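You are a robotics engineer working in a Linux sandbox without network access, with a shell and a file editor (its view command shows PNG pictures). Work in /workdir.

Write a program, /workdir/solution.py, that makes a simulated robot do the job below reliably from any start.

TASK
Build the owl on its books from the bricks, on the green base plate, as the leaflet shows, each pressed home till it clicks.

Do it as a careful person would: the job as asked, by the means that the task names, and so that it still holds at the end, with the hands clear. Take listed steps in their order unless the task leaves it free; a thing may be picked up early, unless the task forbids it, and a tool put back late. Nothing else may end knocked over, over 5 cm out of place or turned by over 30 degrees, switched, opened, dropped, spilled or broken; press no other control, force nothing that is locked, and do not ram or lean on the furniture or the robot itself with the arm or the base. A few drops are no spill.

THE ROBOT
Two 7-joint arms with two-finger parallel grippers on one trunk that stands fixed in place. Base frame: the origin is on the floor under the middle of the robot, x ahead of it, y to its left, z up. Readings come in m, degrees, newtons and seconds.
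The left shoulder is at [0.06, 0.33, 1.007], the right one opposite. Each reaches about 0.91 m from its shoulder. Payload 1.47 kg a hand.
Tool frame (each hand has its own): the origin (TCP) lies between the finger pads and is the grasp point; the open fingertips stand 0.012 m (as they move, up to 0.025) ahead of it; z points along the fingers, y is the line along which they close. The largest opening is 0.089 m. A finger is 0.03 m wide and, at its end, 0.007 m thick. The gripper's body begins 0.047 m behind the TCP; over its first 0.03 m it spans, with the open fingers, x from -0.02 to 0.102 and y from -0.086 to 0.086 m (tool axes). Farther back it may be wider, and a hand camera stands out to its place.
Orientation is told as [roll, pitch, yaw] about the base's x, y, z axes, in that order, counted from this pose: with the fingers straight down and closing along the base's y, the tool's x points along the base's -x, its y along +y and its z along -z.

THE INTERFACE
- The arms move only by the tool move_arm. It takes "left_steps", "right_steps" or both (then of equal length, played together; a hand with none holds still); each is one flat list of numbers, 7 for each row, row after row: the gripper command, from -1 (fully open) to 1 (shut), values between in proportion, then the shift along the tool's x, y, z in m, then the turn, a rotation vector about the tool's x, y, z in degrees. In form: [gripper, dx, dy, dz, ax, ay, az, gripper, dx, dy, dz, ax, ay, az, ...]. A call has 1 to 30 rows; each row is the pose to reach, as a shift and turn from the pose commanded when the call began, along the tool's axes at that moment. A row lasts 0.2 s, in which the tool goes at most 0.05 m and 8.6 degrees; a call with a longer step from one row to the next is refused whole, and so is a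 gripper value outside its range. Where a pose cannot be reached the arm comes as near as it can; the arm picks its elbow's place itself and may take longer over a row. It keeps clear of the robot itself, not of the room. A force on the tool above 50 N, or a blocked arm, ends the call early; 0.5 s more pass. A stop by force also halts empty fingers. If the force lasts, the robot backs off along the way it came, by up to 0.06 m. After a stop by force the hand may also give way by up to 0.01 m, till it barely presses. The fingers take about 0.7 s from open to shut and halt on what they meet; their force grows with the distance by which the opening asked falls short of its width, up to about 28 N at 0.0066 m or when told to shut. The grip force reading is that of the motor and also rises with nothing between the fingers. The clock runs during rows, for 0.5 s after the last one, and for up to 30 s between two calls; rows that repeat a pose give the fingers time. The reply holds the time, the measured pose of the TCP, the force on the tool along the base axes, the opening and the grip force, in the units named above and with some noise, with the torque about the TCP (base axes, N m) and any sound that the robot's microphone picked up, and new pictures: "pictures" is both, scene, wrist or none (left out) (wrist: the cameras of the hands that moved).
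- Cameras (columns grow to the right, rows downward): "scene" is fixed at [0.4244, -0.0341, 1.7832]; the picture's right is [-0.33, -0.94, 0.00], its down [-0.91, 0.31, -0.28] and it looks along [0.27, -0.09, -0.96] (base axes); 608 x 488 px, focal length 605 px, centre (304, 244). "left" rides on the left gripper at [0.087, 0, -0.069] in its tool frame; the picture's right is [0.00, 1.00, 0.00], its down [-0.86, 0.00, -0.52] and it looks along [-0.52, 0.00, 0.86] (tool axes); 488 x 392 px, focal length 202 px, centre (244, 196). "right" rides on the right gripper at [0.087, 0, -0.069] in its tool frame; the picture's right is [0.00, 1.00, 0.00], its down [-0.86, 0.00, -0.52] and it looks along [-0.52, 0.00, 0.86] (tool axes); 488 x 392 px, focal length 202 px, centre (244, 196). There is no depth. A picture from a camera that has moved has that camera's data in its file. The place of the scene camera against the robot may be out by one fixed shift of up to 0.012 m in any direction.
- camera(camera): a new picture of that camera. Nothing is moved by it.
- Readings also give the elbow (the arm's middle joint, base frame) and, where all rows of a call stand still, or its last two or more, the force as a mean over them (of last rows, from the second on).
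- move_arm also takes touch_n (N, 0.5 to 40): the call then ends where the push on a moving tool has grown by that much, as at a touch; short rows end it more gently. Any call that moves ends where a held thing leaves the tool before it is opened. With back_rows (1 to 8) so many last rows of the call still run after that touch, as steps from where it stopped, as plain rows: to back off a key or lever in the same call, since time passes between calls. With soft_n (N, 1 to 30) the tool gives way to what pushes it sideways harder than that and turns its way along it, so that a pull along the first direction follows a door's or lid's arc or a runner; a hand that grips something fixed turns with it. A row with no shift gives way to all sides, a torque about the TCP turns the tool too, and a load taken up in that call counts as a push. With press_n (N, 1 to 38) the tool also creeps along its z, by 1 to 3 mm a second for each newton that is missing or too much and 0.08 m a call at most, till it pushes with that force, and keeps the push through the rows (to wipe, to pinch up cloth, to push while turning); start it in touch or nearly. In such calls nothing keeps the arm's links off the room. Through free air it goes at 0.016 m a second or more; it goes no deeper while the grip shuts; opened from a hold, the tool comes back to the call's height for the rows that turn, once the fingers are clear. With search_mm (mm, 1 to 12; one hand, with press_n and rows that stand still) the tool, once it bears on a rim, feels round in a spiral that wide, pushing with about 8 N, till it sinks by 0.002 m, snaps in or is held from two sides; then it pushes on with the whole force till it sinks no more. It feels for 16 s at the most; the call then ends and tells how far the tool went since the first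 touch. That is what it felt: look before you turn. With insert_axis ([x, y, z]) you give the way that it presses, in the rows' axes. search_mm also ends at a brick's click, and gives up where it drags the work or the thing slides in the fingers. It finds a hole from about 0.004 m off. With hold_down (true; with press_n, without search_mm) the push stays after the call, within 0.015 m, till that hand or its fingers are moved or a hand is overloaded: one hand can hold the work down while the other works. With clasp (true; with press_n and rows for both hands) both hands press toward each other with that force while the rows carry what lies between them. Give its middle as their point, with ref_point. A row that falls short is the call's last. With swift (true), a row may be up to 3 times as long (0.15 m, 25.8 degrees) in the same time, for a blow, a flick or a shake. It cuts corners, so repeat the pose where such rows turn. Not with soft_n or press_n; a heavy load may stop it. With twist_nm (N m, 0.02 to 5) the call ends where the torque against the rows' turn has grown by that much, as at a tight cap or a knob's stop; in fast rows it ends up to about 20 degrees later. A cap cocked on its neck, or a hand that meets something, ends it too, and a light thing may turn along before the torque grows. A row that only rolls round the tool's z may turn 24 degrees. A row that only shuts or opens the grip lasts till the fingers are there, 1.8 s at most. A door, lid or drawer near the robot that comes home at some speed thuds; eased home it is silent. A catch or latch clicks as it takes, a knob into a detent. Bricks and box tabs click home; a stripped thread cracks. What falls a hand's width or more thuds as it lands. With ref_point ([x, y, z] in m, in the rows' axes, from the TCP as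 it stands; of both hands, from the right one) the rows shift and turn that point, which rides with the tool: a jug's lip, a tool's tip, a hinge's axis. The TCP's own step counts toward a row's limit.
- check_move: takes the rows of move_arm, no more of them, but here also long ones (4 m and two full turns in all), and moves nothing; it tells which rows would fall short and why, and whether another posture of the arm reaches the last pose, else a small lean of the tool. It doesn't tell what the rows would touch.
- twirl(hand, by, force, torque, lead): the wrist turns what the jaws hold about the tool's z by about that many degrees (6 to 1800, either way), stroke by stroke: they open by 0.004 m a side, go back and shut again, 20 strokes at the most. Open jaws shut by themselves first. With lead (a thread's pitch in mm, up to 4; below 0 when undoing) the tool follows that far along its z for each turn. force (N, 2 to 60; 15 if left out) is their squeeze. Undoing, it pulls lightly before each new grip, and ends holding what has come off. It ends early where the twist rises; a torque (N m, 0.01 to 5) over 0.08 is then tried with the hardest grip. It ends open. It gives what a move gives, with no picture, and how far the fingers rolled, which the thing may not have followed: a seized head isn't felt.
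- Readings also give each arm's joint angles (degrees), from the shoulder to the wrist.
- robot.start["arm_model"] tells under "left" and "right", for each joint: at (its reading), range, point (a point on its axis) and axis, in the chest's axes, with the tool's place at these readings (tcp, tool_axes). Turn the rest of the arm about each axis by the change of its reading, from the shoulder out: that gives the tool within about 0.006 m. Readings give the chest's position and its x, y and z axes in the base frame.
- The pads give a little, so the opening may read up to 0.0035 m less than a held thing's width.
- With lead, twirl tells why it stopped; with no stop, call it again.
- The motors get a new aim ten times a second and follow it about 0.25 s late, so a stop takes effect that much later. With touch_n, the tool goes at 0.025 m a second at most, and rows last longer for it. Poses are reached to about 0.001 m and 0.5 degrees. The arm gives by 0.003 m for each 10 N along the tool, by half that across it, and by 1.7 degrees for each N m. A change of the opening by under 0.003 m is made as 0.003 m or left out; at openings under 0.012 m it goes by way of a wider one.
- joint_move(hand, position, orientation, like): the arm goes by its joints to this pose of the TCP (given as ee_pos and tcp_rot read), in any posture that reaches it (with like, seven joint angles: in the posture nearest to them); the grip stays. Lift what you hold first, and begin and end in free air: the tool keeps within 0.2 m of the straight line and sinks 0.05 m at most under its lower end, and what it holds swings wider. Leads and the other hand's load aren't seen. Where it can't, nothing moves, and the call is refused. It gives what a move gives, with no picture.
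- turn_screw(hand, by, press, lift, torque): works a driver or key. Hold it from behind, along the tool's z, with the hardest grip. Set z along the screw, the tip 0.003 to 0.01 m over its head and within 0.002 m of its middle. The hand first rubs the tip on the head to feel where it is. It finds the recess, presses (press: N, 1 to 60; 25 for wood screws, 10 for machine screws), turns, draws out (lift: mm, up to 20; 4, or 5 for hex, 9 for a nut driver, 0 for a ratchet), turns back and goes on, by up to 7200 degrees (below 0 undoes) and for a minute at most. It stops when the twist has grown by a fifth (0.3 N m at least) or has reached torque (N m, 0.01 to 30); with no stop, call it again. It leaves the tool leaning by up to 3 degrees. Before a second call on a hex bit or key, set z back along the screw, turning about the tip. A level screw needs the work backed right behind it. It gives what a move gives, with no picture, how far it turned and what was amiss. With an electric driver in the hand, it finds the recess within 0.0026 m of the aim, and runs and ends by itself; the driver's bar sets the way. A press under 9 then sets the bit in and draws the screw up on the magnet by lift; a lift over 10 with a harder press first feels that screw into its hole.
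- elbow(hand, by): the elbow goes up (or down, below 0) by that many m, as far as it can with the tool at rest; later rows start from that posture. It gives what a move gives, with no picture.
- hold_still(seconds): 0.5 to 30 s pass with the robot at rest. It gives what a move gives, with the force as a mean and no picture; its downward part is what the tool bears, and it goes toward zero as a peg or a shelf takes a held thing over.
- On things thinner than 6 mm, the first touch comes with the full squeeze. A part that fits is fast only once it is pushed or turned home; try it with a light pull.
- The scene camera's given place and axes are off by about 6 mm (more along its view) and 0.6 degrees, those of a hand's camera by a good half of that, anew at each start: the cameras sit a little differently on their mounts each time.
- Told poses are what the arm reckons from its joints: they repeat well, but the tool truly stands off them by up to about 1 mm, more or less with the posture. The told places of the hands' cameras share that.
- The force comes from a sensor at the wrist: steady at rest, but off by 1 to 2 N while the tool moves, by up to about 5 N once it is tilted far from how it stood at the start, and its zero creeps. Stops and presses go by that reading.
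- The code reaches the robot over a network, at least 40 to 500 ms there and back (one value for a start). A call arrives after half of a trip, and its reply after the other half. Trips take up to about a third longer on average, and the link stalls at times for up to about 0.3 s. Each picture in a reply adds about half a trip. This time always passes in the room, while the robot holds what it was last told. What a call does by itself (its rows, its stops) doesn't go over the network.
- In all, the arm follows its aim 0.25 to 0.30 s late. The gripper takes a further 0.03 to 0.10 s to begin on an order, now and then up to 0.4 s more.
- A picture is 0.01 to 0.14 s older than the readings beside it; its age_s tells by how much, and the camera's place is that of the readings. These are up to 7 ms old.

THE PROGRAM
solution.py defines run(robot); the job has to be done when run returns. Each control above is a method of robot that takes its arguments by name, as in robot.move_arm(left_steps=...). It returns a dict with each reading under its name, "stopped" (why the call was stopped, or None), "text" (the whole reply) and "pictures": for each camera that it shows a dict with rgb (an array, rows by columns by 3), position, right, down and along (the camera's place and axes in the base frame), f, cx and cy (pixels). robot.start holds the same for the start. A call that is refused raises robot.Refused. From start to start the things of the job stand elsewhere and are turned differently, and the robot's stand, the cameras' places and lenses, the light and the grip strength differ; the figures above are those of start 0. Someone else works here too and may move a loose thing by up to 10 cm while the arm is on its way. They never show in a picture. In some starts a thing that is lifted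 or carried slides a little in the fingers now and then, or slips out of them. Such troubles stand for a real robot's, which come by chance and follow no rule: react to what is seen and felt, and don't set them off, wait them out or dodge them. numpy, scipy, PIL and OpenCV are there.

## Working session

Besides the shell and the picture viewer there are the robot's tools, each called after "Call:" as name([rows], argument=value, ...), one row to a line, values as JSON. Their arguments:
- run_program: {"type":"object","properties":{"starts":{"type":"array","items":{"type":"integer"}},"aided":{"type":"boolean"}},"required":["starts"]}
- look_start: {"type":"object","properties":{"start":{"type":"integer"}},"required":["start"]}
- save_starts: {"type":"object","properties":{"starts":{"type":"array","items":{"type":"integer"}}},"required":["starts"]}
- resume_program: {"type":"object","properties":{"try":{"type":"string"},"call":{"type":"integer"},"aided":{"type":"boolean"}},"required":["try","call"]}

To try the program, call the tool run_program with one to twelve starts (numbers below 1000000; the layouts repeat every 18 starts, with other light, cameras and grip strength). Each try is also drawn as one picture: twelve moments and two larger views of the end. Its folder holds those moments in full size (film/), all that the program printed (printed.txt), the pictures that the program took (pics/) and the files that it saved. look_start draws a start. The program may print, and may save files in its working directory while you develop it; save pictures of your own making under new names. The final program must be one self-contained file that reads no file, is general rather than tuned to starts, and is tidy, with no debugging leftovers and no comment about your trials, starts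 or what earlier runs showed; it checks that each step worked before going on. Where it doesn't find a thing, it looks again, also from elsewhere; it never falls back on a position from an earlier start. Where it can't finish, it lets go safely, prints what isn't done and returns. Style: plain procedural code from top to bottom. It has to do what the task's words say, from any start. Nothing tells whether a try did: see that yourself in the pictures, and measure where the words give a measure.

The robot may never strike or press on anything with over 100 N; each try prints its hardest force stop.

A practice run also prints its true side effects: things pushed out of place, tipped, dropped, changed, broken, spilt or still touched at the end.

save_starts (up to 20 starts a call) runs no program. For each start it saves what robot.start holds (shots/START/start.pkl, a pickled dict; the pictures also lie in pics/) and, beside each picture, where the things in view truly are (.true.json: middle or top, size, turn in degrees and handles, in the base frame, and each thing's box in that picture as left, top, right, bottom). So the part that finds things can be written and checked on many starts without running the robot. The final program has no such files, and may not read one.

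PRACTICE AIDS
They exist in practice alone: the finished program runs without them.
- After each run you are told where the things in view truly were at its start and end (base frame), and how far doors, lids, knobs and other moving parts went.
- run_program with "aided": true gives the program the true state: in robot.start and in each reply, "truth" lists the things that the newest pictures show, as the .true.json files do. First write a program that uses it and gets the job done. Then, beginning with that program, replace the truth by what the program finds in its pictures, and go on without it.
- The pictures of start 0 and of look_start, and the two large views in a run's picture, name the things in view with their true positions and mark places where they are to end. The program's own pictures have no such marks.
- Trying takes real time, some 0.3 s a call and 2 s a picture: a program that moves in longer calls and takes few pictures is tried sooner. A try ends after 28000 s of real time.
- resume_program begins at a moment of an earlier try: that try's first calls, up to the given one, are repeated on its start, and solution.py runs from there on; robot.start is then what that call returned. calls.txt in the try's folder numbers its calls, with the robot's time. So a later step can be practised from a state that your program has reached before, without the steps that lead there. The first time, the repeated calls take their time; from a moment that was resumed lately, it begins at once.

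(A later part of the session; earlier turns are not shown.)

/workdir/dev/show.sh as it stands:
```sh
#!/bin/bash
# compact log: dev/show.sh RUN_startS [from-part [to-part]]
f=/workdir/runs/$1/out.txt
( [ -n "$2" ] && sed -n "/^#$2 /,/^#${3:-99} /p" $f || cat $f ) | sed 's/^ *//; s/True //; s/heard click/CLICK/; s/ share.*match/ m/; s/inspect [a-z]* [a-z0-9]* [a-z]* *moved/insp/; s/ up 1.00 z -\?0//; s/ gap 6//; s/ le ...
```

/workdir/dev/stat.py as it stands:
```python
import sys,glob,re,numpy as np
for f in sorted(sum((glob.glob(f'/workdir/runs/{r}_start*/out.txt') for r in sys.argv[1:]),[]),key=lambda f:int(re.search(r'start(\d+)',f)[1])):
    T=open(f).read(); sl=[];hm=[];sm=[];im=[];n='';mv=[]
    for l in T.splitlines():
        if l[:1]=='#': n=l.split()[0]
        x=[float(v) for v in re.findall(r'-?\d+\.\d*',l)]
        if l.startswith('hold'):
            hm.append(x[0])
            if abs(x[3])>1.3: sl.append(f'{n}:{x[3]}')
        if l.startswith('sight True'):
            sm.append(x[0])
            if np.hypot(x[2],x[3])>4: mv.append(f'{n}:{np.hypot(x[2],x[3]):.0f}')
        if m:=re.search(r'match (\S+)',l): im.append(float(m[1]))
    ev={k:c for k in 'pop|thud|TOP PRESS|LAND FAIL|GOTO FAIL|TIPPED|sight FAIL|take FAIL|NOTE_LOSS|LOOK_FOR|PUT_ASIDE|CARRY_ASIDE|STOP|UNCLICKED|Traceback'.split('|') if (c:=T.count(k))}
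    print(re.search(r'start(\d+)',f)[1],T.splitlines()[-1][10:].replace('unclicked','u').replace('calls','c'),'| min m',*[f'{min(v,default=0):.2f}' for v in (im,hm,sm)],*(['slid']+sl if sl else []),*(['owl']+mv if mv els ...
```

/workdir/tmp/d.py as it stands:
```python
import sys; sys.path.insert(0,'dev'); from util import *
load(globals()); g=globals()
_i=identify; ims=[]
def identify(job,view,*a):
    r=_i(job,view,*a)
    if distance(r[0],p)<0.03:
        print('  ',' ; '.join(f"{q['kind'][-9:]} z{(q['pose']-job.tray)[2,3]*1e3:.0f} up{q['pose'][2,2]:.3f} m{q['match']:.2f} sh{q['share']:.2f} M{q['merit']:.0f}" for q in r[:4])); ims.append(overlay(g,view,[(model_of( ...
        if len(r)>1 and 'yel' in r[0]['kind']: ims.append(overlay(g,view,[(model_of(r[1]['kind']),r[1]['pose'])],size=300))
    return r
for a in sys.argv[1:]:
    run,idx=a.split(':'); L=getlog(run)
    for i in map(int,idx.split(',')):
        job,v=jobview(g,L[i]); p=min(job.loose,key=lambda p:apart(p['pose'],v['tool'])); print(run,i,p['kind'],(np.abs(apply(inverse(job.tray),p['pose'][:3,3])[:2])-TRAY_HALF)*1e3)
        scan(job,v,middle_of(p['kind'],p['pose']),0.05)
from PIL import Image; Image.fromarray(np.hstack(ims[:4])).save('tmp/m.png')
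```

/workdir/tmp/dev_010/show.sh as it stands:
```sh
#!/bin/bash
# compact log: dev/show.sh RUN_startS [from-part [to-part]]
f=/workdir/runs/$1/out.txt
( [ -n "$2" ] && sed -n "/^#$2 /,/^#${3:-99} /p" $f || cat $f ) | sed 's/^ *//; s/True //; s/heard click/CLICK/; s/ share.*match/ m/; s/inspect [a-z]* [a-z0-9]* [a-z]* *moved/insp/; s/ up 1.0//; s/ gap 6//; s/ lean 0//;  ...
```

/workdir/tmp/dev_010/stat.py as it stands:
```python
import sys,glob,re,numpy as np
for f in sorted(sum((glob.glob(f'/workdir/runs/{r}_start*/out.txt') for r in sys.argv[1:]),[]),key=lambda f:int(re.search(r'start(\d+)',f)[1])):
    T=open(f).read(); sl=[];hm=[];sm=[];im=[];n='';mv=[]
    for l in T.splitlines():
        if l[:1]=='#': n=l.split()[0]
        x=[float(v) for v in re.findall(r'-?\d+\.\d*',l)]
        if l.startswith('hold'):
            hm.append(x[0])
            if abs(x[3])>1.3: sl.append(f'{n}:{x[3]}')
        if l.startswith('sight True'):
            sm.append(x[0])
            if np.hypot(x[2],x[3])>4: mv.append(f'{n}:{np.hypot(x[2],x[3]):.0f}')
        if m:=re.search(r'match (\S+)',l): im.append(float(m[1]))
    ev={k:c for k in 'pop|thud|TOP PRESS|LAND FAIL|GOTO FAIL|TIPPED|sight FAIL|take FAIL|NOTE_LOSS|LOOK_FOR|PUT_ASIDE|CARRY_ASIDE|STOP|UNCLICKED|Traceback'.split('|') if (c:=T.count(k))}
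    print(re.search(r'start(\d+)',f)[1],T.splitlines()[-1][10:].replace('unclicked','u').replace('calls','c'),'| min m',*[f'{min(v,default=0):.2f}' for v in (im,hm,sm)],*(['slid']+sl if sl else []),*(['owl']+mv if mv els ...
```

Call:
run_program(starts=[36,38,42,44,47,48,50,55,57,61,64,70], aided=true)

```text
start 36: the program ran to its end; ended at 1189 s after 459 calls; force stops 0; side effects: none; picture: runs/012_start36/film.png
truly, at the start (base frame, m): green base plate middle [0.718, -0.129, 0.76], turned -165.0 degrees; blue two-by-three brick middle [0.642, -0.232, 0.766], turned -9.0 degrees; blue two-by-three brick middle [0.543, -0.436, 0.766], turned 52.0 degrees; red two-by-four brick middle [0.645, 0.285, 0.766], turned -93.0 degrees; orange one-by-three building plate middle [0.562, 0.166, 0.76], turned -91.0 degrees; brown two-by-two building plate middle [0.685, -0.321, 0.76], turned 91.0 degrees; orange one-by-three building plate middle [0.592, 0.121, 0.76], turned 93.0 degrees; brown two-by-four brick middle [0.75, -0.311, 0.766], turned 3.0 degrees; brown two-by-two brick middle [0.62, -0.498, 0.766], turned 88.0 degrees; white two-by-two brick middle [0.547, -0.343, 0.766], turned -70.0 degrees; brown two-by-two brick middle [0.653, -0.409, 0.766], turned 91.0 degrees; brown two-by-two sloped brick middle [0.7, 0.288, 0.766], turned -5.0 degrees; white two-by-two brick middle [0.703, -0.256, 0.766], turned 120.0 degrees; brown two-by-two sloped brick middle [0.685, 0.117, 0.766], turned 70.0 degrees; orange two-by-three building plate middle [0.742, 0.091, 0.76], turned 90.0 degrees; brown two-by-four building plate middle [0.621, 0.211, 0.76], turned -161.0 degrees
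truly, at the end (base frame, m): green base plate middle [0.603, -0.018, 0.76], turned -150.0 degrees; blue two-by-three brick middle [0.624, -0.006, 0.773], turned 30.0 degrees; blue two-by-three brick middle [0.582, -0.031, 0.773], turned 30.0 degrees; red two-by-four brick middle [0.603, -0.018, 0.792], turned 30.0 degrees; orange one-by-three building plate middle [0.578, -0.024, 0.805], turned 120.0 degrees; brown two-by-four brick middle [0.603, -0.018, 0.817], turned 30.0 degrees; brown two-by-two brick middle [0.576, -0.035, 0.837], turned -150.0 degrees; white two-by-two brick middle [0.603, -0.018, 0.856], turned -60.0 degrees; brown two-by-two brick middle [0.631, -0.002, 0.837], turned 120.0 degrees; brown two-by-two sloped brick middle [0.576, -0.034, 0.856], turned -149.0 degrees; white two-by-two brick middle [0.603, -0.018, 0.837], turned 120.0 degrees; brown two-by-two sloped brick middle [0.631, -0.002, 0.856], turned 30.0 degrees; orange two-by-three building plate middle [0.599, -0.011, 0.869], turned 120.0 degrees; brown two-by-four building plate middle [0.603, -0.018, 0.875], turned -150.0 degrees; yellow round brick middle [0.589, -0.027, 0.888], turned 120.0 degrees; yellow round brick middle [0.617, -0.01, 0.888], turned 120.0 degrees
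The owl is built.

start 38: the program ran to its end; ended at 1343 s after 551 calls; force stops 0; side effects: none; picture: runs/012_start38/film.png
truly, at the start (base frame, m): green base plate middle [0.736, -0.137, 0.752], turned -64.0 degrees; blue two-by-three brick middle [0.669, -0.38, 0.758], turned 86.0 degrees; blue two-by-three brick middle [0.67, -0.564, 0.758], turned 115.0 degrees; red two-by-four brick middle [0.697, 0.203, 0.758], turned -93.0 degrees; orange one-by-three building plate middle [0.763, 0.163, 0.752], turned -47.0 degrees; brown two-by-two building plate middle [0.733, -0.403, 0.752], turned 91.0 degrees; orange one-by-three building plate middle [0.74, 0.056, 0.752], turned 67.0 degrees; brown two-by-four brick middle [0.766, -0.349, 0.758], turned 7.0 degrees; brown two-by-two brick middle [0.614, -0.358, 0.758], turned 76.0 degrees; white two-by-two brick middle [0.804, -0.437, 0.758], turned 139.0 degrees; brown two-by-two brick middle [0.72, -0.466, 0.758], turned 148.0 degrees; brown two-by-two sloped brick middle [0.621, 0.254, 0.758], turned -115.0 degrees; white two-by-two brick middle [0.713, -0.285, 0.758], turned 157.0 degrees; brown two-by-two sloped brick middle [0.794, -0.003, 0.758], turned 175.0 degrees; orange two-by-three building plate middle [0.816, 0.075, 0.752], turned 83.0 degrees; brown two-by-four building plate middle [0.623, 0.157, 0.752], turned -92.0 degrees
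truly, at the end (base frame, m): green base plate middle [0.626, -0.011, 0.752], turned -93.0 degrees; blue two-by-three brick middle [0.628, 0.013, 0.764], turned 87.0 degrees; blue two-by-three brick middle [0.625, -0.035, 0.764], turned -93.0 degrees; red two-by-four brick middle [0.626, -0.011, 0.784], turned -93.0 degrees; orange one-by-three building plate middle [0.617, -0.035, 0.796], turned 177.0 degrees; brown two-by-four brick middle [0.626, -0.011, 0.809], turned 87.0 degrees; brown two-by-two brick middle [0.628, 0.021, 0.828], turned 87.0 degrees; white two-by-two brick middle [0.626, -0.011, 0.848], turned -93.0 degrees; brown two-by-two brick middle [0.624, -0.043, 0.829], turned -93.0 degrees; brown two-by-two sloped brick middle [0.624, -0.043, 0.848], turned -93.0 degrees; white two-by-two brick middle [0.626, -0.011, 0.828], turned -3.0 degrees; brown two-by-two sloped brick middle [0.628, 0.021, 0.848], turned 87.0 degrees; orange two-by-three building plate middle [0.618, -0.011, 0.86], turned -3.0 degrees; brown two-by-four building plate middle [0.626, -0.011, 0.893], turned -93.0 degrees; yellow round brick middle [0.625, -0.027, 0.88], turned 87.0 degrees; yellow round brick middle [0.627, 0.005, 0.88], turned 177.0 degrees
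The owl is built.

start 42: the program ran to its end; ended at 1226 s after 491 calls; force stops 0; side effects: none; picture: runs/012_start42/film.png
truly, at the start (base frame, m): green base plate middle [0.655, -0.076, 0.75], turned -13.0 degrees; blue two-by-three brick middle [0.63, -0.335, 0.756], turned -171.0 degrees; blue two-by-three brick middle [0.629, -0.457, 0.756], turned -96.0 degrees; red two-by-four brick middle [0.662, 0.282, 0.756], turned 69.0 degrees; orange one-by-three building plate middle [0.709, 0.358, 0.745], turned 160.0 degrees; brown two-by-two building plate middle [0.641, -0.24, 0.75], turned 100.0 degrees; orange one-by-three building plate middle [0.792, 0.105, 0.75], turned -107.0 degrees; brown two-by-four brick middle [0.766, -0.336, 0.756], turned -107.0 degrees; brown two-by-two brick middle [0.572, -0.301, 0.756], turned 89.0 degrees; white two-by-two brick middle [0.565, -0.488, 0.756], turned -12.0 degrees; brown two-by-two brick middle [0.686, -0.424, 0.756], turned 89.0 degrees; brown two-by-two sloped brick middle [0.744, 0.281, 0.756], turned -91.0 degrees; white two-by-two brick middle [0.752, -0.24, 0.756], turned 67.0 degrees; brown two-by-two sloped brick middle [0.636, 0.081, 0.756], turned -24.0 degrees; orange two-by-three building plate middle [0.733, 0.109, 0.75], turned 89.0 degrees; brown two-by-four building plate middle [0.656, 0.179, 0.75], turned -113.0 degrees
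truly, at the end (base frame, m): green base plate middle [0.619, -0.016, 0.75], turned 3.0 degrees; blue two-by-three brick middle [0.595, -0.017, 0.763], turned -177.0 degrees; blue two-by-three brick middle [0.643, -0.015, 0.763], turned 3.0 degrees; red two-by-four brick middle [0.619, -0.016, 0.782], turned 3.0 degrees; orange one-by-three building plate middle [0.643, -0.023, 0.795], turned -87.0 degrees; orange one-by-three building plate middle [0.595, -0.025, 0.795], turned -87.0 degrees; brown two-by-four brick middle [0.619, -0.016, 0.807], turned -177.0 degrees; brown two-by-two brick middle [0.587, -0.018, 0.827], turned 93.0 degrees; brown two-by-two sloped brick middle [0.651, -0.014, 0.846], turned 3.0 degrees; brown two-by-two sloped brick middle [0.587, -0.018, 0.846], turned -177.0 degrees; orange two-by-three building plate middle [0.619, -0.024, 0.859], turned 93.0 degrees; brown two-by-four building plate middle [0.619, -0.016, 0.865], turned -177.0 degrees; yellow round brick middle [0.635, -0.015, 0.878], turned -176.0 degrees; brown two-by-four building plate middle [0.619, -0.016, 0.891], turned -176.0 degrees; brown round brick middle [0.596, -0.026, 0.903], turned -164.0 degrees; brown round brick middle [0.643, -0.023, 0.903], turned -13.0 degrees
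The owl is built.

start 44: the program ran to its end; ended at 1170 s after 503 calls; force stops 0; side effects: none; picture: runs/012_start44/film.png
truly, at the start (base frame, m): green base plate middle [0.738, -0.083, 0.75], turned 93.0 degrees; blue two-by-three brick middle [0.62, -0.304, 0.757], turned 80.0 degrees; blue two-by-three brick middle [0.596, -0.484, 0.757], turned -150.0 degrees; red two-by-four brick middle [0.607, 0.042, 0.757], turned 112.0 degrees; orange one-by-three building plate middle [0.639, 0.342, 0.75], turned -4.0 degrees; brown two-by-two building plate middle [0.554, -0.266, 0.75], turned -111.0 degrees; orange one-by-three building plate middle [0.809, 0.137, 0.75], turned -164.0 degrees; brown two-by-four brick middle [0.69, -0.256, 0.757], turned -96.0 degrees; brown two-by-two brick middle [0.558, -0.21, 0.757], turned 158.0 degrees; white two-by-two brick middle [0.698, -0.356, 0.757], turned 18.0 degrees; brown two-by-two brick middle [0.671, -0.446, 0.757], turned 60.0 degrees; brown two-by-two sloped brick middle [0.769, 0.282, 0.757], turned -95.0 degrees; white two-by-two brick middle [0.62, -0.213, 0.757], turned -164.0 degrees; brown two-by-two sloped brick middle [0.692, 0.276, 0.757], turned 102.0 degrees; orange two-by-three building plate middle [0.77, 0.079, 0.75], turned 35.0 degrees; brown two-by-four building plate middle [0.686, 0.178, 0.75], turned -95.0 degrees
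truly, at the end (base frame, m): green base plate middle [0.613, 0.009, 0.75], turned 91.0 degrees; blue two-by-three brick middle [0.613, 0.033, 0.763], turned 91.0 degrees; blue two-by-three brick middle [0.614, -0.015, 0.763], turned -89.0 degrees; red two-by-four brick middle [0.613, 0.009, 0.782], turned 91.0 degrees; orange one-by-three building plate middle [0.606, -0.015, 0.795], turned 1.0 degrees; orange one-by-three building plate middle [0.605, 0.033, 0.795], turned -179.0 degrees; brown two-by-four brick middle [0.613, 0.009, 0.808], turned -89.0 degrees; brown two-by-two brick middle [0.612, 0.041, 0.827], turned -89.0 degrees; white two-by-two brick middle [0.613, 0.009, 0.846], turned 91.0 degrees; brown two-by-two sloped brick middle [0.613, -0.023, 0.846], turned -89.0 degrees; brown two-by-two sloped brick middle [0.612, 0.041, 0.846], turned 91.0 degrees; orange two-by-three building plate middle [0.605, 0.009, 0.859], turned 1.0 degrees; brown two-by-four building plate middle [0.613, 0.009, 0.866], turned -89.0 degrees; brown two-by-four building plate middle [0.613, 0.009, 0.891], turned 91.0 degrees; brown round brick middle [0.604, 0.033, 0.904], turned -129.0 degrees; brown round brick middle [0.606, -0.015, 0.904], turned 121.0 degrees
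The owl is built.

start 47: the program ran to its end; ended at 1219 s after 495 calls; force stops 0; side effects: none; picture: runs/012_start47/film.png
truly, at the start (base frame, m): green base plate middle [0.647, 0.056, 0.742], turned 158.0 degrees; blue two-by-three brick middle [0.711, -0.167, 0.749], turned -129.0 degrees; blue two-by-three brick middle [0.837, -0.187, 0.749], turned -172.0 degrees; red two-by-four brick middle [0.672, 0.468, 0.749], turned 107.0 degrees; orange one-by-three building plate middle [0.54, 0.321, 0.742], turned -40.0 degrees; brown two-by-two building plate middle [0.772, -0.141, 0.742], turned -10.0 degrees; orange one-by-three building plate middle [0.555, 0.376, 0.742], turned -167.0 degrees; brown two-by-four brick middle [0.741, -0.075, 0.749], turned -77.0 degrees; brown two-by-two brick middle [0.624, -0.149, 0.749], turned 104.0 degrees; white two-by-two brick middle [0.727, -0.26, 0.749], turned -99.0 degrees; brown two-by-two brick middle [0.814, -0.304, 0.749], turned -148.0 degrees; brown two-by-two sloped brick middle [0.736, 0.332, 0.749], turned 0.0 degrees; white two-by-two brick middle [0.675, -0.069, 0.749], turned -80.0 degrees; brown two-by-two sloped brick middle [0.607, 0.301, 0.749], turned -150.0 degrees; orange two-by-three building plate middle [0.664, 0.282, 0.742], turned 92.0 degrees; brown two-by-four building plate middle [0.63, 0.385, 0.742], turned -162.0 degrees
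truly, at the end (base frame, m): green base plate middle [0.603, 0.066, 0.742], turned 117.0 degrees; blue two-by-three brick middle [0.592, 0.087, 0.755], turned 117.0 degrees; blue two-by-three brick middle [0.614, 0.044, 0.755], turned -63.0 degrees; red two-by-four brick middle [0.603, 0.066, 0.774], turned 117.0 degrees; orange one-by-three building plate middle [0.585, 0.083, 0.787], turned -153.0 degrees; orange one-by-three building plate middle [0.607, 0.041, 0.787], turned -153.0 degrees; brown two-by-two brick middle [0.588, 0.094, 0.819], turned -153.0 degrees; brown two-by-two sloped brick middle [0.617, 0.037, 0.838], turned -63.0 degrees; brown two-by-two sloped brick middle [0.588, 0.094, 0.838], turned 117.0 degrees; orange two-by-three building plate middle [0.595, 0.062, 0.851], turned 27.0 degrees; brown two-by-four building plate middle [0.602, 0.066, 0.858], turned -63.0 degrees; yellow round brick middle [0.6, -0.294, 0.749], turned -37.0 degrees; yellow round brick middle [0.595, 0.08, 0.87], turned -153.0 degrees; brown two-by-four building plate middle [0.585, 0.46, 0.742], turned 152.0 degrees; brown round brick middle [0.485, 0.383, 0.749], turned -164.0 degrees; brown round brick middle [0.521, 0.476, 0.749], turned -43.0 degrees
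Not finished: the yellow round brick couldn't be brought to its seat. Still to go on: yellow round brick, brown 2x4 plate, brown round brick, brown round brick.

start 48: the program ran to its end; ended at 1639 s after 701 calls; force stops 0; side effects: none; picture: runs/012_start48/film.png
truly, at the start (base frame, m): green base plate middle [0.532, -0.024, 0.75], turned 158.0 degrees; blue two-by-three brick middle [0.507, -0.27, 0.756], turned 79.0 degrees; blue two-by-three brick middle [0.568, -0.437, 0.756], turned 140.0 degrees; red two-by-four brick middle [0.576, 0.227, 0.756], turned -86.0 degrees; orange one-by-three building plate middle [0.493, 0.098, 0.75], turned 39.0 degrees; brown two-by-two building plate middle [0.569, -0.301, 0.75], turned 85.0 degrees; orange one-by-three building plate middle [0.706, 0.327, 0.75], turned 30.0 degrees; brown two-by-four brick middle [0.608, -0.188, 0.756], turned 149.0 degrees; brown two-by-two brick middle [0.462, -0.212, 0.756], turned -156.0 degrees; white two-by-two brick middle [0.431, -0.403, 0.756], turned 147.0 degrees; brown two-by-two brick middle [0.582, -0.378, 0.756], turned 115.0 degrees; brown two-by-two sloped brick middle [0.523, 0.344, 0.756], turned -144.0 degrees; white two-by-two brick middle [0.631, -0.311, 0.756], turned -80.0 degrees; brown two-by-two sloped brick middle [0.571, 0.112, 0.756], turned 94.0 degrees; orange two-by-three building plate middle [0.64, 0.142, 0.75], turned 84.0 degrees; brown two-by-four building plate middle [0.696, 0.18, 0.75], turned 78.0 degrees
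truly, at the end (base frame, m): green base plate middle [0.51, -0.018, 0.75], turned 160.0 degrees; blue two-by-three brick middle [0.488, -0.01, 0.763], turned -20.0 degrees; blue two-by-three brick middle [0.533, -0.026, 0.763], turned 160.0 degrees; red two-by-four brick middle [0.51, -0.018, 0.782], turned -20.0 degrees; orange one-by-three building plate middle [0.485, -0.017, 0.795], turned -110.0 degrees; brown two-by-two building plate middle [0.51, -0.018, 0.795], turned 70.0 degrees; orange one-by-three building plate middle [0.53, -0.033, 0.795], turned 70.0 degrees; brown two-by-four brick middle [0.51, -0.018, 0.808], turned 160.0 degrees; brown two-by-two brick middle [0.479, -0.007, 0.827], turned -110.0 degrees; white two-by-two brick middle [0.509, -0.017, 0.847], turned 160.0 degrees; brown two-by-two brick middle [0.54, -0.028, 0.827], turned 70.0 degrees; brown two-by-two sloped brick middle [0.541, -0.028, 0.847], turned -20.0 degrees; white two-by-two brick middle [0.51, -0.018, 0.828], turned -110.0 degrees; brown two-by-two sloped brick middle [0.478, -0.006, 0.846], turned 160.0 degrees; orange two-by-three building plate middle [0.505, -0.025, 0.86], turned 70.0 degrees; brown two-by-four building plate middle [0.508, -0.017, 0.866], turned -20.0 degrees
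Not finished: all parts are on, but not every click was heard.

start 50: the program ran to its end; ended at 1099 s after 456 calls; force stops 0; side effects: none; picture: runs/012_start50/film.png
truly, at the start (base frame, m): green base plate middle [0.527, 0.017, 0.746], turned 32.0 degrees; blue two-by-three brick middle [0.475, -0.186, 0.753], turned 80.0 degrees; blue two-by-three brick middle [0.455, -0.328, 0.753], turned -100.0 degrees; red two-by-four brick middle [0.564, 0.39, 0.753], turned -99.0 degrees; orange one-by-three building plate middle [0.648, 0.191, 0.746], turned -109.0 degrees; brown two-by-two building plate middle [0.525, -0.104, 0.746], turned -7.0 degrees; orange one-by-three building plate middle [0.498, 0.306, 0.746], turned -81.0 degrees; brown two-by-four brick middle [0.555, -0.159, 0.753], turned 180.0 degrees; brown two-by-two brick middle [0.414, -0.18, 0.753], turned -113.0 degrees; white two-by-two brick middle [0.516, -0.311, 0.753], turned -85.0 degrees; brown two-by-two brick middle [0.615, -0.269, 0.753], turned -126.0 degrees; brown two-by-two sloped brick middle [0.63, 0.398, 0.753], turned -95.0 degrees; white two-by-two brick middle [0.41, -0.376, 0.753], turned -11.0 degrees; brown two-by-two sloped brick middle [0.472, 0.248, 0.753], turned -155.0 degrees; orange two-by-three building plate middle [0.605, 0.227, 0.746], turned 84.0 degrees; brown two-by-four building plate middle [0.546, 0.294, 0.746], turned -96.0 degrees
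truly, at the end (base frame, m): green base plate middle [0.491, 0.019, 0.746], turned 31.0 degrees; blue two-by-three brick middle [0.512, 0.032, 0.759], turned 31.0 degrees; blue two-by-three brick middle [0.47, 0.007, 0.759], turned -149.0 degrees; red two-by-four brick middle [0.491, 0.019, 0.778], turned -149.0 degrees; orange one-by-three building plate middle [0.507, 0.039, 0.791], turned -59.0 degrees; brown two-by-two building plate middle [0.491, 0.019, 0.791], turned -59.0 degrees; orange one-by-three building plate middle [0.466, 0.014, 0.791], turned -59.0 degrees; brown two-by-four brick middle [0.491, 0.019, 0.804], turned -149.0 degrees; brown two-by-two brick middle [0.519, 0.036, 0.823], turned -149.0 degrees; white two-by-two brick middle [0.491, 0.019, 0.823], turned -59.0 degrees; brown two-by-two brick middle [0.463, 0.003, 0.823], turned -149.0 degrees; brown two-by-two sloped brick middle [0.463, 0.003, 0.842], turned -149.0 degrees; white two-by-two brick middle [0.491, 0.019, 0.842], turned -59.0 degrees; brown two-by-two sloped brick middle [0.519, 0.036, 0.842], turned 31.0 degrees; orange two-by-three building plate middle [0.487, 0.026, 0.855], turned 121.0 degrees; brown two-by-four building plate middle [0.491, 0.019, 0.861], turned -149.0 degrees
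The owl is built.

start 55: the program ran to its end; ended at 1089 s after 440 calls; force stops 0; side effects: none; picture: runs/012_start55/film.png
truly, at the start (base frame, m): green base plate middle [0.498, 0.032, 0.755], turned -89.0 degrees; blue two-by-three brick middle [0.432, -0.184, 0.762], turned 87.0 degrees; blue two-by-three brick middle [0.417, -0.378, 0.762], turned -17.0 degrees; red two-by-four brick middle [0.443, 0.399, 0.762], turned -91.0 degrees; orange one-by-three building plate middle [0.425, 0.231, 0.755], turned -121.0 degrees; brown two-by-two building plate middle [0.497, -0.206, 0.755], turned 93.0 degrees; orange one-by-three building plate middle [0.353, 0.276, 0.755], turned 89.0 degrees; brown two-by-four brick middle [0.531, -0.093, 0.762], turned 31.0 degrees; brown two-by-two brick middle [0.366, -0.175, 0.762], turned 92.0 degrees; white two-by-two brick middle [0.417, -0.267, 0.762], turned -90.0 degrees; brown two-by-two brick middle [0.481, -0.322, 0.762], turned -63.0 degrees; brown two-by-two sloped brick middle [0.5, 0.393, 0.762], turned -77.0 degrees; white two-by-two brick middle [0.444, -0.126, 0.762], turned 166.0 degrees; brown two-by-two sloped brick middle [0.483, 0.202, 0.762], turned -121.0 degrees; orange two-by-three building plate middle [0.38, 0.167, 0.755], turned 21.0 degrees; brown two-by-four building plate middle [0.438, 0.301, 0.755], turned -88.0 degrees
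truly, at the end (base frame, m): green base plate middle [0.472, 0.043, 0.755], turned -96.0 degrees; blue two-by-three brick middle [0.474, 0.067, 0.768], turned 84.0 degrees; blue two-by-three brick middle [0.47, 0.019, 0.768], turned 84.0 degrees; red two-by-four brick middle [0.472, 0.043, 0.787], turned 84.0 degrees; orange one-by-three building plate middle [0.466, 0.067, 0.8], turned -6.0 degrees; orange one-by-three building plate middle [0.462, 0.02, 0.8], turned -6.0 degrees; brown two-by-four brick middle [0.472, 0.043, 0.813], turned 84.0 degrees; brown two-by-two brick middle [0.475, 0.075, 0.832], turned 175.0 degrees; white two-by-two brick middle [0.472, 0.043, 0.852], turned -6.0 degrees; brown two-by-two brick middle [0.469, 0.011, 0.832], turned -6.0 degrees; brown two-by-two sloped brick middle [0.469, 0.011, 0.852], turned -96.0 degrees; white two-by-two brick middle [0.472, 0.043, 0.832], turned -95.0 degrees; brown two-by-two sloped brick middle [0.475, 0.075, 0.852], turned 84.0 degrees; orange two-by-three building plate middle [0.464, 0.043, 0.864], turned -6.0 degrees; brown two-by-four building plate middle [0.472, 0.043, 0.871], turned -96.0 degrees; yellow round brick middle [0.471, 0.026, 0.883], turned -5.0 degrees
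The owl is built.

start 57: the program ran to its end; ended at 1082 s after 468 calls; force stops 0; side effects: none; picture: runs/012_start57/film.png
truly, at the start (base frame, m): green base plate middle [0.571, 0.02, 0.751], turned -13.0 degrees; blue two-by-three brick middle [0.615, -0.161, 0.757], turned 72.0 degrees; blue two-by-three brick middle [0.745, -0.297, 0.757], turned 42.0 degrees; red two-by-four brick middle [0.577, 0.317, 0.757], turned 28.0 degrees; orange one-by-three building plate middle [0.424, 0.178, 0.751], turned 37.0 degrees; brown two-by-two building plate middle [0.668, -0.235, 0.751], turned 107.0 degrees; orange one-by-three building plate middle [0.375, 0.375, 0.751], turned -165.0 degrees; brown two-by-four brick middle [0.682, -0.131, 0.757], turned -170.0 degrees; brown two-by-two brick middle [0.559, -0.261, 0.757], turned -2.0 degrees; white two-by-two brick middle [0.668, -0.349, 0.757], turned 44.0 degrees; brown two-by-two brick middle [0.622, -0.398, 0.757], turned 21.0 degrees; brown two-by-two sloped brick middle [0.467, 0.268, 0.757], turned 65.0 degrees; white two-by-two brick middle [0.723, -0.228, 0.757], turned -108.0 degrees; brown two-by-two sloped brick middle [0.514, 0.446, 0.752], turned -164.0 degrees; orange two-by-three building plate middle [0.609, 0.167, 0.751], turned 155.0 degrees; brown two-by-four building plate middle [0.499, 0.157, 0.751], turned 89.0 degrees
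truly, at the end (base frame, m): green base plate middle [0.549, 0.029, 0.751], turned -14.0 degrees; blue two-by-three brick middle [0.526, 0.035, 0.764], turned -14.0 degrees; blue two-by-three brick middle [0.572, 0.023, 0.764], turned -14.0 degrees; red two-by-four brick middle [0.549, 0.029, 0.783], turned -14.0 degrees; orange one-by-three building plate middle [0.524, 0.027, 0.796], turned 76.0 degrees; brown two-by-two building plate middle [0.549, 0.029, 0.796], turned 76.0 degrees; orange one-by-three building plate middle [0.57, 0.016, 0.796], turned -104.0 degrees; brown two-by-four brick middle [0.549, 0.029, 0.809], turned 166.0 degrees; brown two-by-two brick middle [0.518, 0.037, 0.828], turned -14.0 degrees; brown two-by-two brick middle [0.58, 0.021, 0.828], turned -14.0 degrees; brown two-by-two sloped brick middle [0.517, 0.037, 0.847], turned 166.0 degrees; white two-by-two brick middle [0.549, 0.029, 0.828], turned -104.0 degrees; brown two-by-two sloped brick middle [0.58, 0.021, 0.847], turned -14.0 degrees; orange two-by-three building plate middle [0.547, 0.021, 0.86], turned 76.0 degrees; brown two-by-four building plate middle [0.549, 0.029, 0.866], turned 166.0 degrees; yellow round brick middle [0.564, 0.025, 0.879], turned -104.0 degrees
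The owl is built.

start 61: the program ran to its end; ended at 1259 s after 508 calls; force stops 0; side effects: none; picture: runs/012_start61/film.png
truly, at the start (base frame, m): green base plate middle [0.692, -0.117, 0.75], turned 61.0 degrees; blue two-by-three brick middle [0.621, -0.316, 0.756], turned 76.0 degrees; blue two-by-three brick middle [0.66, -0.508, 0.756], turned -153.0 degrees; red two-by-four brick middle [0.851, 0.258, 0.756], turned 149.0 degrees; orange one-by-three building plate middle [0.611, 0.105, 0.75], turned -95.0 degrees; brown two-by-two building plate middle [0.709, -0.282, 0.75], turned -47.0 degrees; orange one-by-three building plate middle [0.843, 0.139, 0.75], turned -101.0 degrees; brown two-by-four brick middle [0.733, -0.363, 0.756], turned -91.0 degrees; brown two-by-two brick middle [0.543, -0.28, 0.756], turned 29.0 degrees; white two-by-two brick middle [0.517, -0.483, 0.756], turned 20.0 degrees; brown two-by-two brick middle [0.633, -0.405, 0.756], turned -106.0 degrees; brown two-by-two sloped brick middle [0.674, 0.27, 0.756], turned 176.0 degrees; white two-by-two brick middle [0.648, -0.226, 0.756], turned 141.0 degrees; brown two-by-two sloped brick middle [0.703, 0.084, 0.756], turned -100.0 degrees; orange two-by-three building plate middle [0.784, 0.056, 0.75], turned -2.0 degrees; brown two-by-four building plate middle [0.727, 0.18, 0.75], turned -8.0 degrees
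truly, at the end (base frame, m): green base plate middle [0.624, -0.007, 0.75], turned 78.0 degrees; blue two-by-three brick middle [0.629, 0.016, 0.763], turned 78.0 degrees; blue two-by-three brick middle [0.619, -0.031, 0.763], turned -102.0 degrees; red two-by-four brick middle [0.624, -0.007, 0.782], turned 78.0 degrees; orange one-by-three building plate middle [0.622, 0.018, 0.795], turned -12.0 degrees; orange one-by-three building plate middle [0.611, -0.029, 0.795], turned -12.0 degrees; brown two-by-four brick middle [0.624, -0.007, 0.808], turned 78.0 degrees; brown two-by-two brick middle [0.631, 0.024, 0.827], turned 78.0 degrees; white two-by-two brick middle [0.624, -0.007, 0.846], turned 168.0 degrees; brown two-by-two brick middle [0.618, -0.038, 0.827], turned -12.0 degrees; brown two-by-two sloped brick middle [0.618, -0.038, 0.846], turned -102.0 degrees; white two-by-two brick middle [0.624, -0.007, 0.827], turned 168.0 degrees; brown two-by-two sloped brick middle [0.631, 0.024, 0.846], turned 78.0 degrees; orange two-by-three building plate middle [0.617, -0.006, 0.859], turned -12.0 degrees; brown two-by-four building plate middle [0.624, -0.007, 0.865], turned 78.0 degrees; yellow round brick middle [0.621, -0.023, 0.878], turned 78.0 degrees
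The owl is built.

start 64: the program ran to its end; ended at 1204 s after 496 calls; force stops 1, the hardest at 50 N; side effects: none; picture: runs/012_start64/film.png
truly, at the start (base frame, m): green base plate middle [0.631, 0.105, 0.744], turned -21.0 degrees; blue two-by-three brick middle [0.622, -0.108, 0.75], turned 89.0 degrees; blue two-by-three brick middle [0.831, -0.202, 0.75], turned -107.0 degrees; red two-by-four brick middle [0.421, 0.473, 0.745], turned -143.0 degrees; orange one-by-three building plate middle [0.697, 0.334, 0.744], turned -9.0 degrees; brown two-by-two building plate middle [0.749, -0.155, 0.744], turned -142.0 degrees; orange one-by-three building plate middle [0.556, 0.262, 0.744], turned 10.0 degrees; brown two-by-four brick middle [0.743, -0.059, 0.75], turned -45.0 degrees; brown two-by-two brick middle [0.622, -0.165, 0.75], turned 106.0 degrees; white two-by-two brick middle [0.766, -0.21, 0.75], turned -147.0 degrees; brown two-by-two brick middle [0.721, -0.307, 0.75], turned 134.0 degrees; brown two-by-two sloped brick middle [0.603, 0.46, 0.75], turned 45.0 degrees; white two-by-two brick middle [0.678, -0.068, 0.75], turned -63.0 degrees; brown two-by-two sloped brick middle [0.724, 0.284, 0.75], turned -46.0 degrees; orange two-by-three building plate middle [0.618, 0.295, 0.744], turned -24.0 degrees; brown two-by-four building plate middle [0.594, 0.217, 0.744], turned 8.0 degrees
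truly, at the end (base frame, m): green base plate middle [0.598, 0.066, 0.744], turned -47.0 degrees; blue two-by-three brick middle [0.582, 0.084, 0.757], turned -47.0 degrees; blue two-by-three brick middle [0.615, 0.048, 0.757], turned -48.0 degrees; red two-by-four brick middle [0.598, 0.066, 0.776], turned -47.0 degrees; orange one-by-three building plate middle [0.609, 0.043, 0.789], turned 43.0 degrees; orange one-by-three building plate middle [0.576, 0.078, 0.789], turned -138.0 degrees; brown two-by-two brick middle [0.62, 0.042, 0.821], turned 42.0 degrees; brown two-by-two sloped brick middle [0.62, 0.042, 0.84], turned -47.0 degrees; brown two-by-two sloped brick middle [0.576, 0.09, 0.84], turned 132.0 degrees; orange two-by-three building plate middle [0.593, 0.061, 0.853], turned -137.0 degrees; brown two-by-four building plate middle [0.598, 0.066, 0.859], turned -47.0 degrees; yellow round brick middle [0.609, 0.054, 0.872], turned -137.0 degrees; brown two-by-four building plate middle [0.599, 0.066, 0.885], turned -47.0 degrees; brown round brick middle [0.609, 0.043, 0.897], turned -148.0 degrees; brown round brick middle [0.577, 0.078, 0.898], turned -106.0 degrees
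The owl is built.

start 70: the program ran to its end; ended at 1292 s after 508 calls; force stops 0; side effects: none; picture: runs/012_start70/film.png
truly, at the start (base frame, m): green base plate middle [0.767, 0.013, 0.748], turned 157.0 degrees; blue two-by-three brick middle [0.783, -0.283, 0.754], turned 78.0 degrees; blue two-by-three brick middle [0.777, -0.402, 0.754], turned -82.0 degrees; red two-by-four brick middle [0.706, 0.334, 0.754], turned 68.0 degrees; orange one-by-three building plate middle [0.62, 0.26, 0.748], turned 127.0 degrees; brown two-by-two building plate middle [0.721, -0.3, 0.748], turned 89.0 degrees; orange one-by-three building plate middle [0.596, 0.072, 0.748], turned -128.0 degrees; brown two-by-four brick middle [0.724, -0.223, 0.754], turned -93.0 degrees; brown two-by-two brick middle [0.6, -0.24, 0.754], turned -79.0 degrees; white two-by-two brick middle [0.582, -0.42, 0.754], turned -138.0 degrees; brown two-by-two brick middle [0.659, -0.307, 0.754], turned 105.0 degrees; brown two-by-two sloped brick middle [0.769, 0.319, 0.754], turned -91.0 degrees; white two-by-two brick middle [0.654, -0.215, 0.754], turned 105.0 degrees; brown two-by-two sloped brick middle [0.753, 0.159, 0.754], turned 86.0 degrees; orange two-by-three building plate middle [0.76, 0.241, 0.748], turned -70.0 degrees; brown two-by-four building plate middle [0.672, 0.185, 0.748], turned -178.0 degrees
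truly, at the end (base frame, m): green base plate middle [0.636, 0.0, 0.748], turned 103.0 degrees; blue two-by-three brick middle [0.63, 0.024, 0.761], turned 103.0 degrees; blue two-by-three brick middle [0.641, -0.023, 0.761], turned 103.0 degrees; red two-by-four brick middle [0.636, 0.0, 0.78], turned -77.0 degrees; orange one-by-three building plate middle [0.622, 0.022, 0.793], turned 13.0 degrees; orange one-by-three building plate middle [0.633, -0.025, 0.793], turned -167.0 degrees; brown two-by-four brick middle [0.636, 0.0, 0.806], turned -77.0 degrees; brown two-by-two brick middle [0.628, 0.031, 0.825], turned 13.0 degrees; white two-by-two brick middle [0.636, 0.0, 0.844], turned 13.0 degrees; brown two-by-two brick middle [0.643, -0.031, 0.825], turned -167.0 degrees; brown two-by-two sloped brick middle [0.643, -0.031, 0.844], turned -77.0 degrees; white two-by-two brick middle [0.636, 0.0, 0.825], turned -167.0 degrees; brown two-by-two sloped brick middle [0.628, 0.032, 0.844], turned 103.0 degrees; orange two-by-three building plate middle [0.628, -0.002, 0.857], turned -167.0 degrees; brown two-by-four building plate middle [0.636, 0.0, 0.863], turned -77.0 degrees; yellow round brick middle [0.639, -0.016, 0.876], turned 104.0 degrees
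The owl is built.
```

```bash
cd /workdir; python dev/stat.py 012; dev/show.sh 012_start47 15 | cut -c1-3500
```

```text
36 20 u 0 c 459 t 1863 | min m 0.36 0.05 0.28 | TOP PRESS:1 LOOK_FOR:1
38 20 u 0 c 551 t 1888 | min m 0.31 0.03 0.32 | pop:2 TOP PRESS:1 GOTO FAIL:1 TIPPED:1 NOTE_LOSS:1 LOOK_FOR:4 PUT_ASIDE:2 CARRY_ASIDE:7 STOP:1
42 20 u 0 c 491 t 1843 | min m 0.39 0.06 0.29 slid #11:4.8 #18:2.0 owl #19:4 | TOP PRESS:1 CARRY_ASIDE:3
44 20 u 0 c 503 t 1748 | min m 0.35 0.01 0.28 | pop:1 CARRY_ASIDE:4
47 16 u 0 c 495 t 2004 | min m 0.30 0.23 0.28 slid #0:3.4 | pop:4 TOP PRESS:5 take FAIL:1 LOOK_FOR:12 CARRY_ASIDE:2
48 20 u 4 c 701 t 2850 | min m 0.38 0.03 0.30 owl #19:4 | pop:27 TOP PRESS:52 LOOK_FOR:1 UNCLICKED:9
50 20 u 0 c 456 t 1758 | min m 0.29 0.10 0.23 | pop:1 TOP PRESS:2 CARRY_ASIDE:2
55 20 u 0 c 440 t 1744 | min m 0.33 0.22 0.26 | pop:1
57 20 u 0 c 468 t 1707 | min m 0.33 0.12 0.24 slid #2:4.2 | pop:3 CARRY_ASIDE:3
61 20 u 0 c 508 t 1881 | min m 0.35 0.06 0.29 | pop:1 TOP PRESS:2 CARRY_ASIDE:4
64 20 u 0 c 496 t 1874 | min m 0.31 0.12 0.25 | pop:1 TOP PRESS:1 LOOK_FOR:1 CARRY_ASIDE:2 STOP:1
70 20 u 0 c 508 t 1917 | min m 0.32 0.10 0.20 slid #5:1.8 | pop:2 TOP PRESS:1 CARRY_ASIDE:4

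#15 yellow round brick call 417 t 1831 | pic 44 | insp 0.9 m 0.44 left tw -20 w 31 cost 0.0/0.1 at [0.622, -0.061] | take 31.5 [-0. 0.1 -0. ] 0.1 | pic 45 | hold 0.226 [ 0.2 -0.1 0.2] [-0. -0. -0.2] | sight 0.341 1.0 [-0.1 1.2 0. 0. 0. 0.4] | push 4 [-0.4 0.3 3.3] [ 0.5 -1.5 2.5] 4 | push 9.9  2.4 8 | CLICK | push 14.4  -0.0 13 | 
#16 yellow round brick call 435 t 1883 | pic 46 | insp 17.0 up 1.00 z -5 m 0.30 right tw -88 w 31 cost 0.0/1.0 seats False at [0.599, -0.295] | take FAIL 49.9 [ 0.2 0.1 -39.8] -1.1 | pic 47 | inspect yellow round brick None None | LOOK_FOR  | pic 48 | pic 49 | inspect yellow round brick None None | LOOK_FOR  | pic 50 | pic 51 | inspect yellow round brick None None | MOVE_ASIDE 0 | LOOK_FOR  | pic 52 | pic 53 | inspect yellow round brick None None | MOVE_ASIDE 0 | LOOK_FOR  | pic 54 | pic 55 | inspect yellow round brick None None | MOVE_ASIDE 0 | LOOK_FOR  | pic 56 | pic 57 | inspect yellow round brick None None | MOVE_ASIDE 0 | LOOK_FOR  | pic 58 | pic 59 | inspect yellow round brick None None | MOVE_ASIDE 0 | LOOK_FOR  | pic 60 | pic 61 | inspect yellow round brick None None | MOVE_ASIDE 0 | LOOK_FOR  | pic 62 | pic 63 | inspect yellow round brick None None | MOVE_ASIDE 0 | LOOK_FOR  | pic 64 | pic 65 | inspect yellow round brick None None | MOVE_ASIDE 0 | LOOK_FOR  | pic 66 | pic 67 | inspect yellow round brick None None | MOVE_ASIDE 0 | LOOK_FOR  | pic 68 | pic 69 | inspect yellow round brick None None | MOVE_ASIDE 0 | LOOK_FOR  | pic 70 | pic 71 | inspect yellow round brick None None | MOVE_ASIDE 0 | 
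END built 16 unclicked 0 calls 495 t 2004 | 
```

```bash
cd /workdir && grep -n -B7 -A22 "STOP" runs/012_start38/out.txt | cut -d- -f2- | sed 's/^ *//' | cut -c1-200 | tr '\n' '|'; echo; echo; grep -n -B7 -A8 "TIPPED" runs/012_start38/out.txt | cut -d- -f2- | sed 's/^ *//' | cut -c1-200 | tr '\n' '|'; echo; echo;  grep -B8 -A6 "STOP" runs/012_start64/out.txt | sed 's/^ *//' | cut -c1-200 | tr '\n' '|'; echo; dev/show.sh 012_start48 7 13 | cut -c1-2500
```

```text
search_base True 0.503 1.0 [ 734.6 -135.3 745.6 0. 0. 116. ]|survey base [ 734.6 -135.3 745.5 0. 0. -64. ] tray [ 719.8 -163. 745.5 0. 0. -2.8] 20 odd {}|floor 746.659 0.051|#0 blue 2x3 brick call 29 t 202|pic 9 call 32|inspect blue 2x3 brick moved 3.2 up 1.00 z 0 share 0.74 match 0.47 right lean 0 tw 1 w 47 gap 6 cost 1.7/1.8 seats True at [0.668, -0.379]|take True 48.0 [0. 0.1 0. ] 0.8|19:STOP stopped in row 7 (right hand): the held thing left the tool; the commanded pose is now the measured one|GOTO FAIL right [-67.9 111.9 -4.7 -0.5 0.4 15.5] [-10.2, 41.6, 22.5, 85.4, -18.2, 56.1, 6.8] 8 0.595|PUT_ASIDE |CARRY_ASIDE |NOTE_LOSS |LOOK_FOR |pic 10 call 39|pic 11 call 41|inspect blue 2x3 brick None None|LOOK_FOR |pic 12 call 43|pic 13 call 45|inspect blue 2x3 brick None None|LOOK_FOR |pic 14 call 47|pic 15 call 49|inspect blue 2x3 brick None None|MOVE_ASIDE 1|pic 16 call 51|inspect white 2x2 brick moved 0.1 up 1.00 z 0 share 0.13 match 0.31 right lean 0 tw -43 w 31 gap 6 cost 0.6/0.7 seats False at [0.721, -0.277]|take True 31.6 [ 0. -0.4 -0. ] 0.4|CARRY_ASIDE |LOOK_FOR |

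inspect brown slope moved 1.2 up 1.00 z 0 share 0.69 match 0.39 left lean 24 tw 22 w 31 gap 6 cost 4.2/5.1 seats False at [0.79, -0.002]|take True 31.6 [ 0. 0.3 -0. ] 0.4|CARRY_ASIDE |pic 46 call 329|inspect brown slope moved 2.4 up 1.00 z 0 share 0.71 match 0.36 left lean 0 tw 50 w 31 gap 6 cost 0.9/1.2 seats True at [0.702, 0.217]|take True 31.6 [-0. 0.3 0. ] 0.0|pic 47 call 334|1.4 -0.8 3. ] [ 0. -8.1 0. ]|PUT_ASIDE |CARRY_ASIDE |pic 48 call 340|inspect brown slope moved 0.4 up 1.00 z 0 share 0.64 match 0.48 left lean 0 tw -50 w 31 gap 6 cost 0.9/1.2 seats True at [0.701, 0.22]|take True 31.6 [-0. -0.1 -0. ] 0.2|pic 49 call 346|hold 0.492 [ 0.3 -0.1 0.3] [ 0. 0. -0.]|sight True 0.396 1.0 [ 0.4 -0.7 -0. 0. 0. 0.5]|

push 13.2  3.0 12|push 19.2  2.8 18|push 24.0  1.8 23|push 24.0  0.5 23|TOP PRESS red 2x4 brick 1|push 11.4  2.5 11|push 20.9  2.4 19|heard click|STOP stopped in row 3 (left hand): the force on the tool passed its limit at 50 N (the readings are from after the stop); the commanded pose is now the mea|push 30.4  -0.0 4|#3 brown 2x2 plate call 127 t 578|jm|pic 18 call 131|inspect brown 2x2 plate moved 0.6 up 1.00 z 0 share 0.65 match 0.46 right lean 0 tw -66 w 31 gap 6 cost 0.6/2.9 seats True at [0.749, -0.155]|take True 31.6 [ 0. -0.1 -0.2] 0.1|

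#7 white 2x2 brick call 168 t 835 | pic 23 | insp 0.4 m 0.38 right tw 8 w 31 cost 0.6/0.7 at [0.63, -0.312] | take 31.6 [-0. 0.2 0. ] 0.6 | pic 24 | hold 0.363 [0.1 0. 0.1] [-0. 0. 0.] | sight 0.362 1.0 [-0.2 0.5 -0. 0. 0. 0.2] | push 4 [ 0.1 -0.9 4.4] [-0.8 0.8 3. ] 4 | push 9.9  2.9 9 | CLICK | push 14.4  0.2 12 | 
#8 brown 2x2 brick call 186 t 901 | jm | pic 25 | insp 0.8 m 0.45 left tw -12 w 31 cost 0.9/1.0 at [0.461, -0.21] | take 31.6 [-0. -0.7 -0. ] -0.1 | pic 26 | hold 0.238 [-0.3 0. -0.3] [-0. -0. 0.] | sight 0.384 0.992 [ 0.8 0.3 -0. 0. 0. 0. ] | CLICK | push 4.0 [-2.2 -0.4 4.4] [-0.2 -1.6 0.2] 5 | 
#9 brown 2x2 brick call 204 t 957 | pic 27 | insp 0.4 m 0.47 right tw 31 w 31 cost 0.9/1.1 at [0.584, -0.377] | take 31.6 [-0. -0.1 -0. ] 0.5 | pic 28 | hold 0.265 [ 0.1 -0.1 0.1] [-0. -0. 0.] | sight 0.369 1.0 [-1. 0.1 -0. 0. 0. 0.7] | CLICK | push 4.0 [2.9 0. 4.1] [-2.1 -0.7 -0.1] 4 | 
#10 white 2x2 brick call 221 t 1012 | pic 29 | insp 1.4 m 0.38 right tw -22 w 31 cost 0.6/0.7 at [0.43, -0.402] | take 31.6 [ 0. 0.3 -0. ] 0.6 | pic 30 | hold 0.427 [-0.1 0.2 -0.1] [ 0. -0. -0.] | sight 0.454 1.0 [ 0. -0.2 -0. 0. 0. 0.2] | push 4 [-0.8 -0.6 4.5] [-0.9 -0.2 3. ] 1 | push 9.9  3.0 9 | CLICK | push 14.4  0.4 14 | 
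#11 brown slope call 239 t 1079 | pic 31 | insp 3.4 m 0.49 right tw 54 w 31 cost 0.9/1.5 at [0.57, 0.113] | take 31.6 [-0. 0.1 -0. ] 0.5 | pic 32 | hold 0.369 [-0.1 -0.1 -0.1] [-0. 0. 0.] | sight 0.352 1.0 [-1.6 0.2 -0. 0. 0. 0. ] | push 4 [2.4 0.1 3.9] [0.9 0.5 2.7] 3 | push 9.9  2.6 8 | CLICK | push 14.4  -0.2 14 | 
#12 brown slope call 256 t 1142 | jm | pic 33 | insp 1.9 m 0.43 left lean -8 tw -143 w 31 cost 3.3/5.1 at [0.518, 0.34] | take 31.6 [-0. 0.5 -0. ] -0.2 | pic 34 | hold 0.331 [-0.3 0.2 -0.2] [-0. -0. -0.] | sight 0.307 0.998 [-0.6 0.6 -0. 0. 0. -0.5] | heard pop in press_in push | push 4 [2.2 0.7 4.4] [ 0.3 -2.2 2.8] 4 | push 9.9  2.4 10 | push 14.4  0.7 13 | CLICK, click in press_in push | push 18.0  -0.0 18 | top white 2x2 brick 0 | push 9.0  -0.2 9 | top brown slope 0 | push 9.0  -0.2 9 | top brown slope 0 | push 9.0  -0.2 9 | 
#13 orange 2x3 plate call 291 t 1270 | 
```

```bash
cd /workdir && python tmp/d.py 012_start47:46,47,49
```

```text
012_start47 46 yellow round brick [ -3.85 -96.35]
   und brick z-5 up1.000 m0.30 sh0.67 M784 ; und brick z3 up0.999 m0.31 sh0.63 M740
012_start47 47 yellow round brick [  7.22 -91.61]
   und brick z11 up0.000 m0.06 sh0.45 M163 ; und brick z17 up0.267 m0.06 sh0.46 M112 ; und brick z11 up0.000 m0.07 sh0.46 M108 ; und brick z21 up0.179 m0.01 sh0.38 M105
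012_start47 49 yellow round brick [  1.77 -92.74]
   und brick z11 up0.000 m0.08 sh0.48 M169 ; und brick z11 up0.000 m0.09 sh0.47 M146 ; und brick z18 up0.260 m0.07 sh0.48 M129 ; und brick z21 up-0.201 m0.07 sh0.48 M112
```

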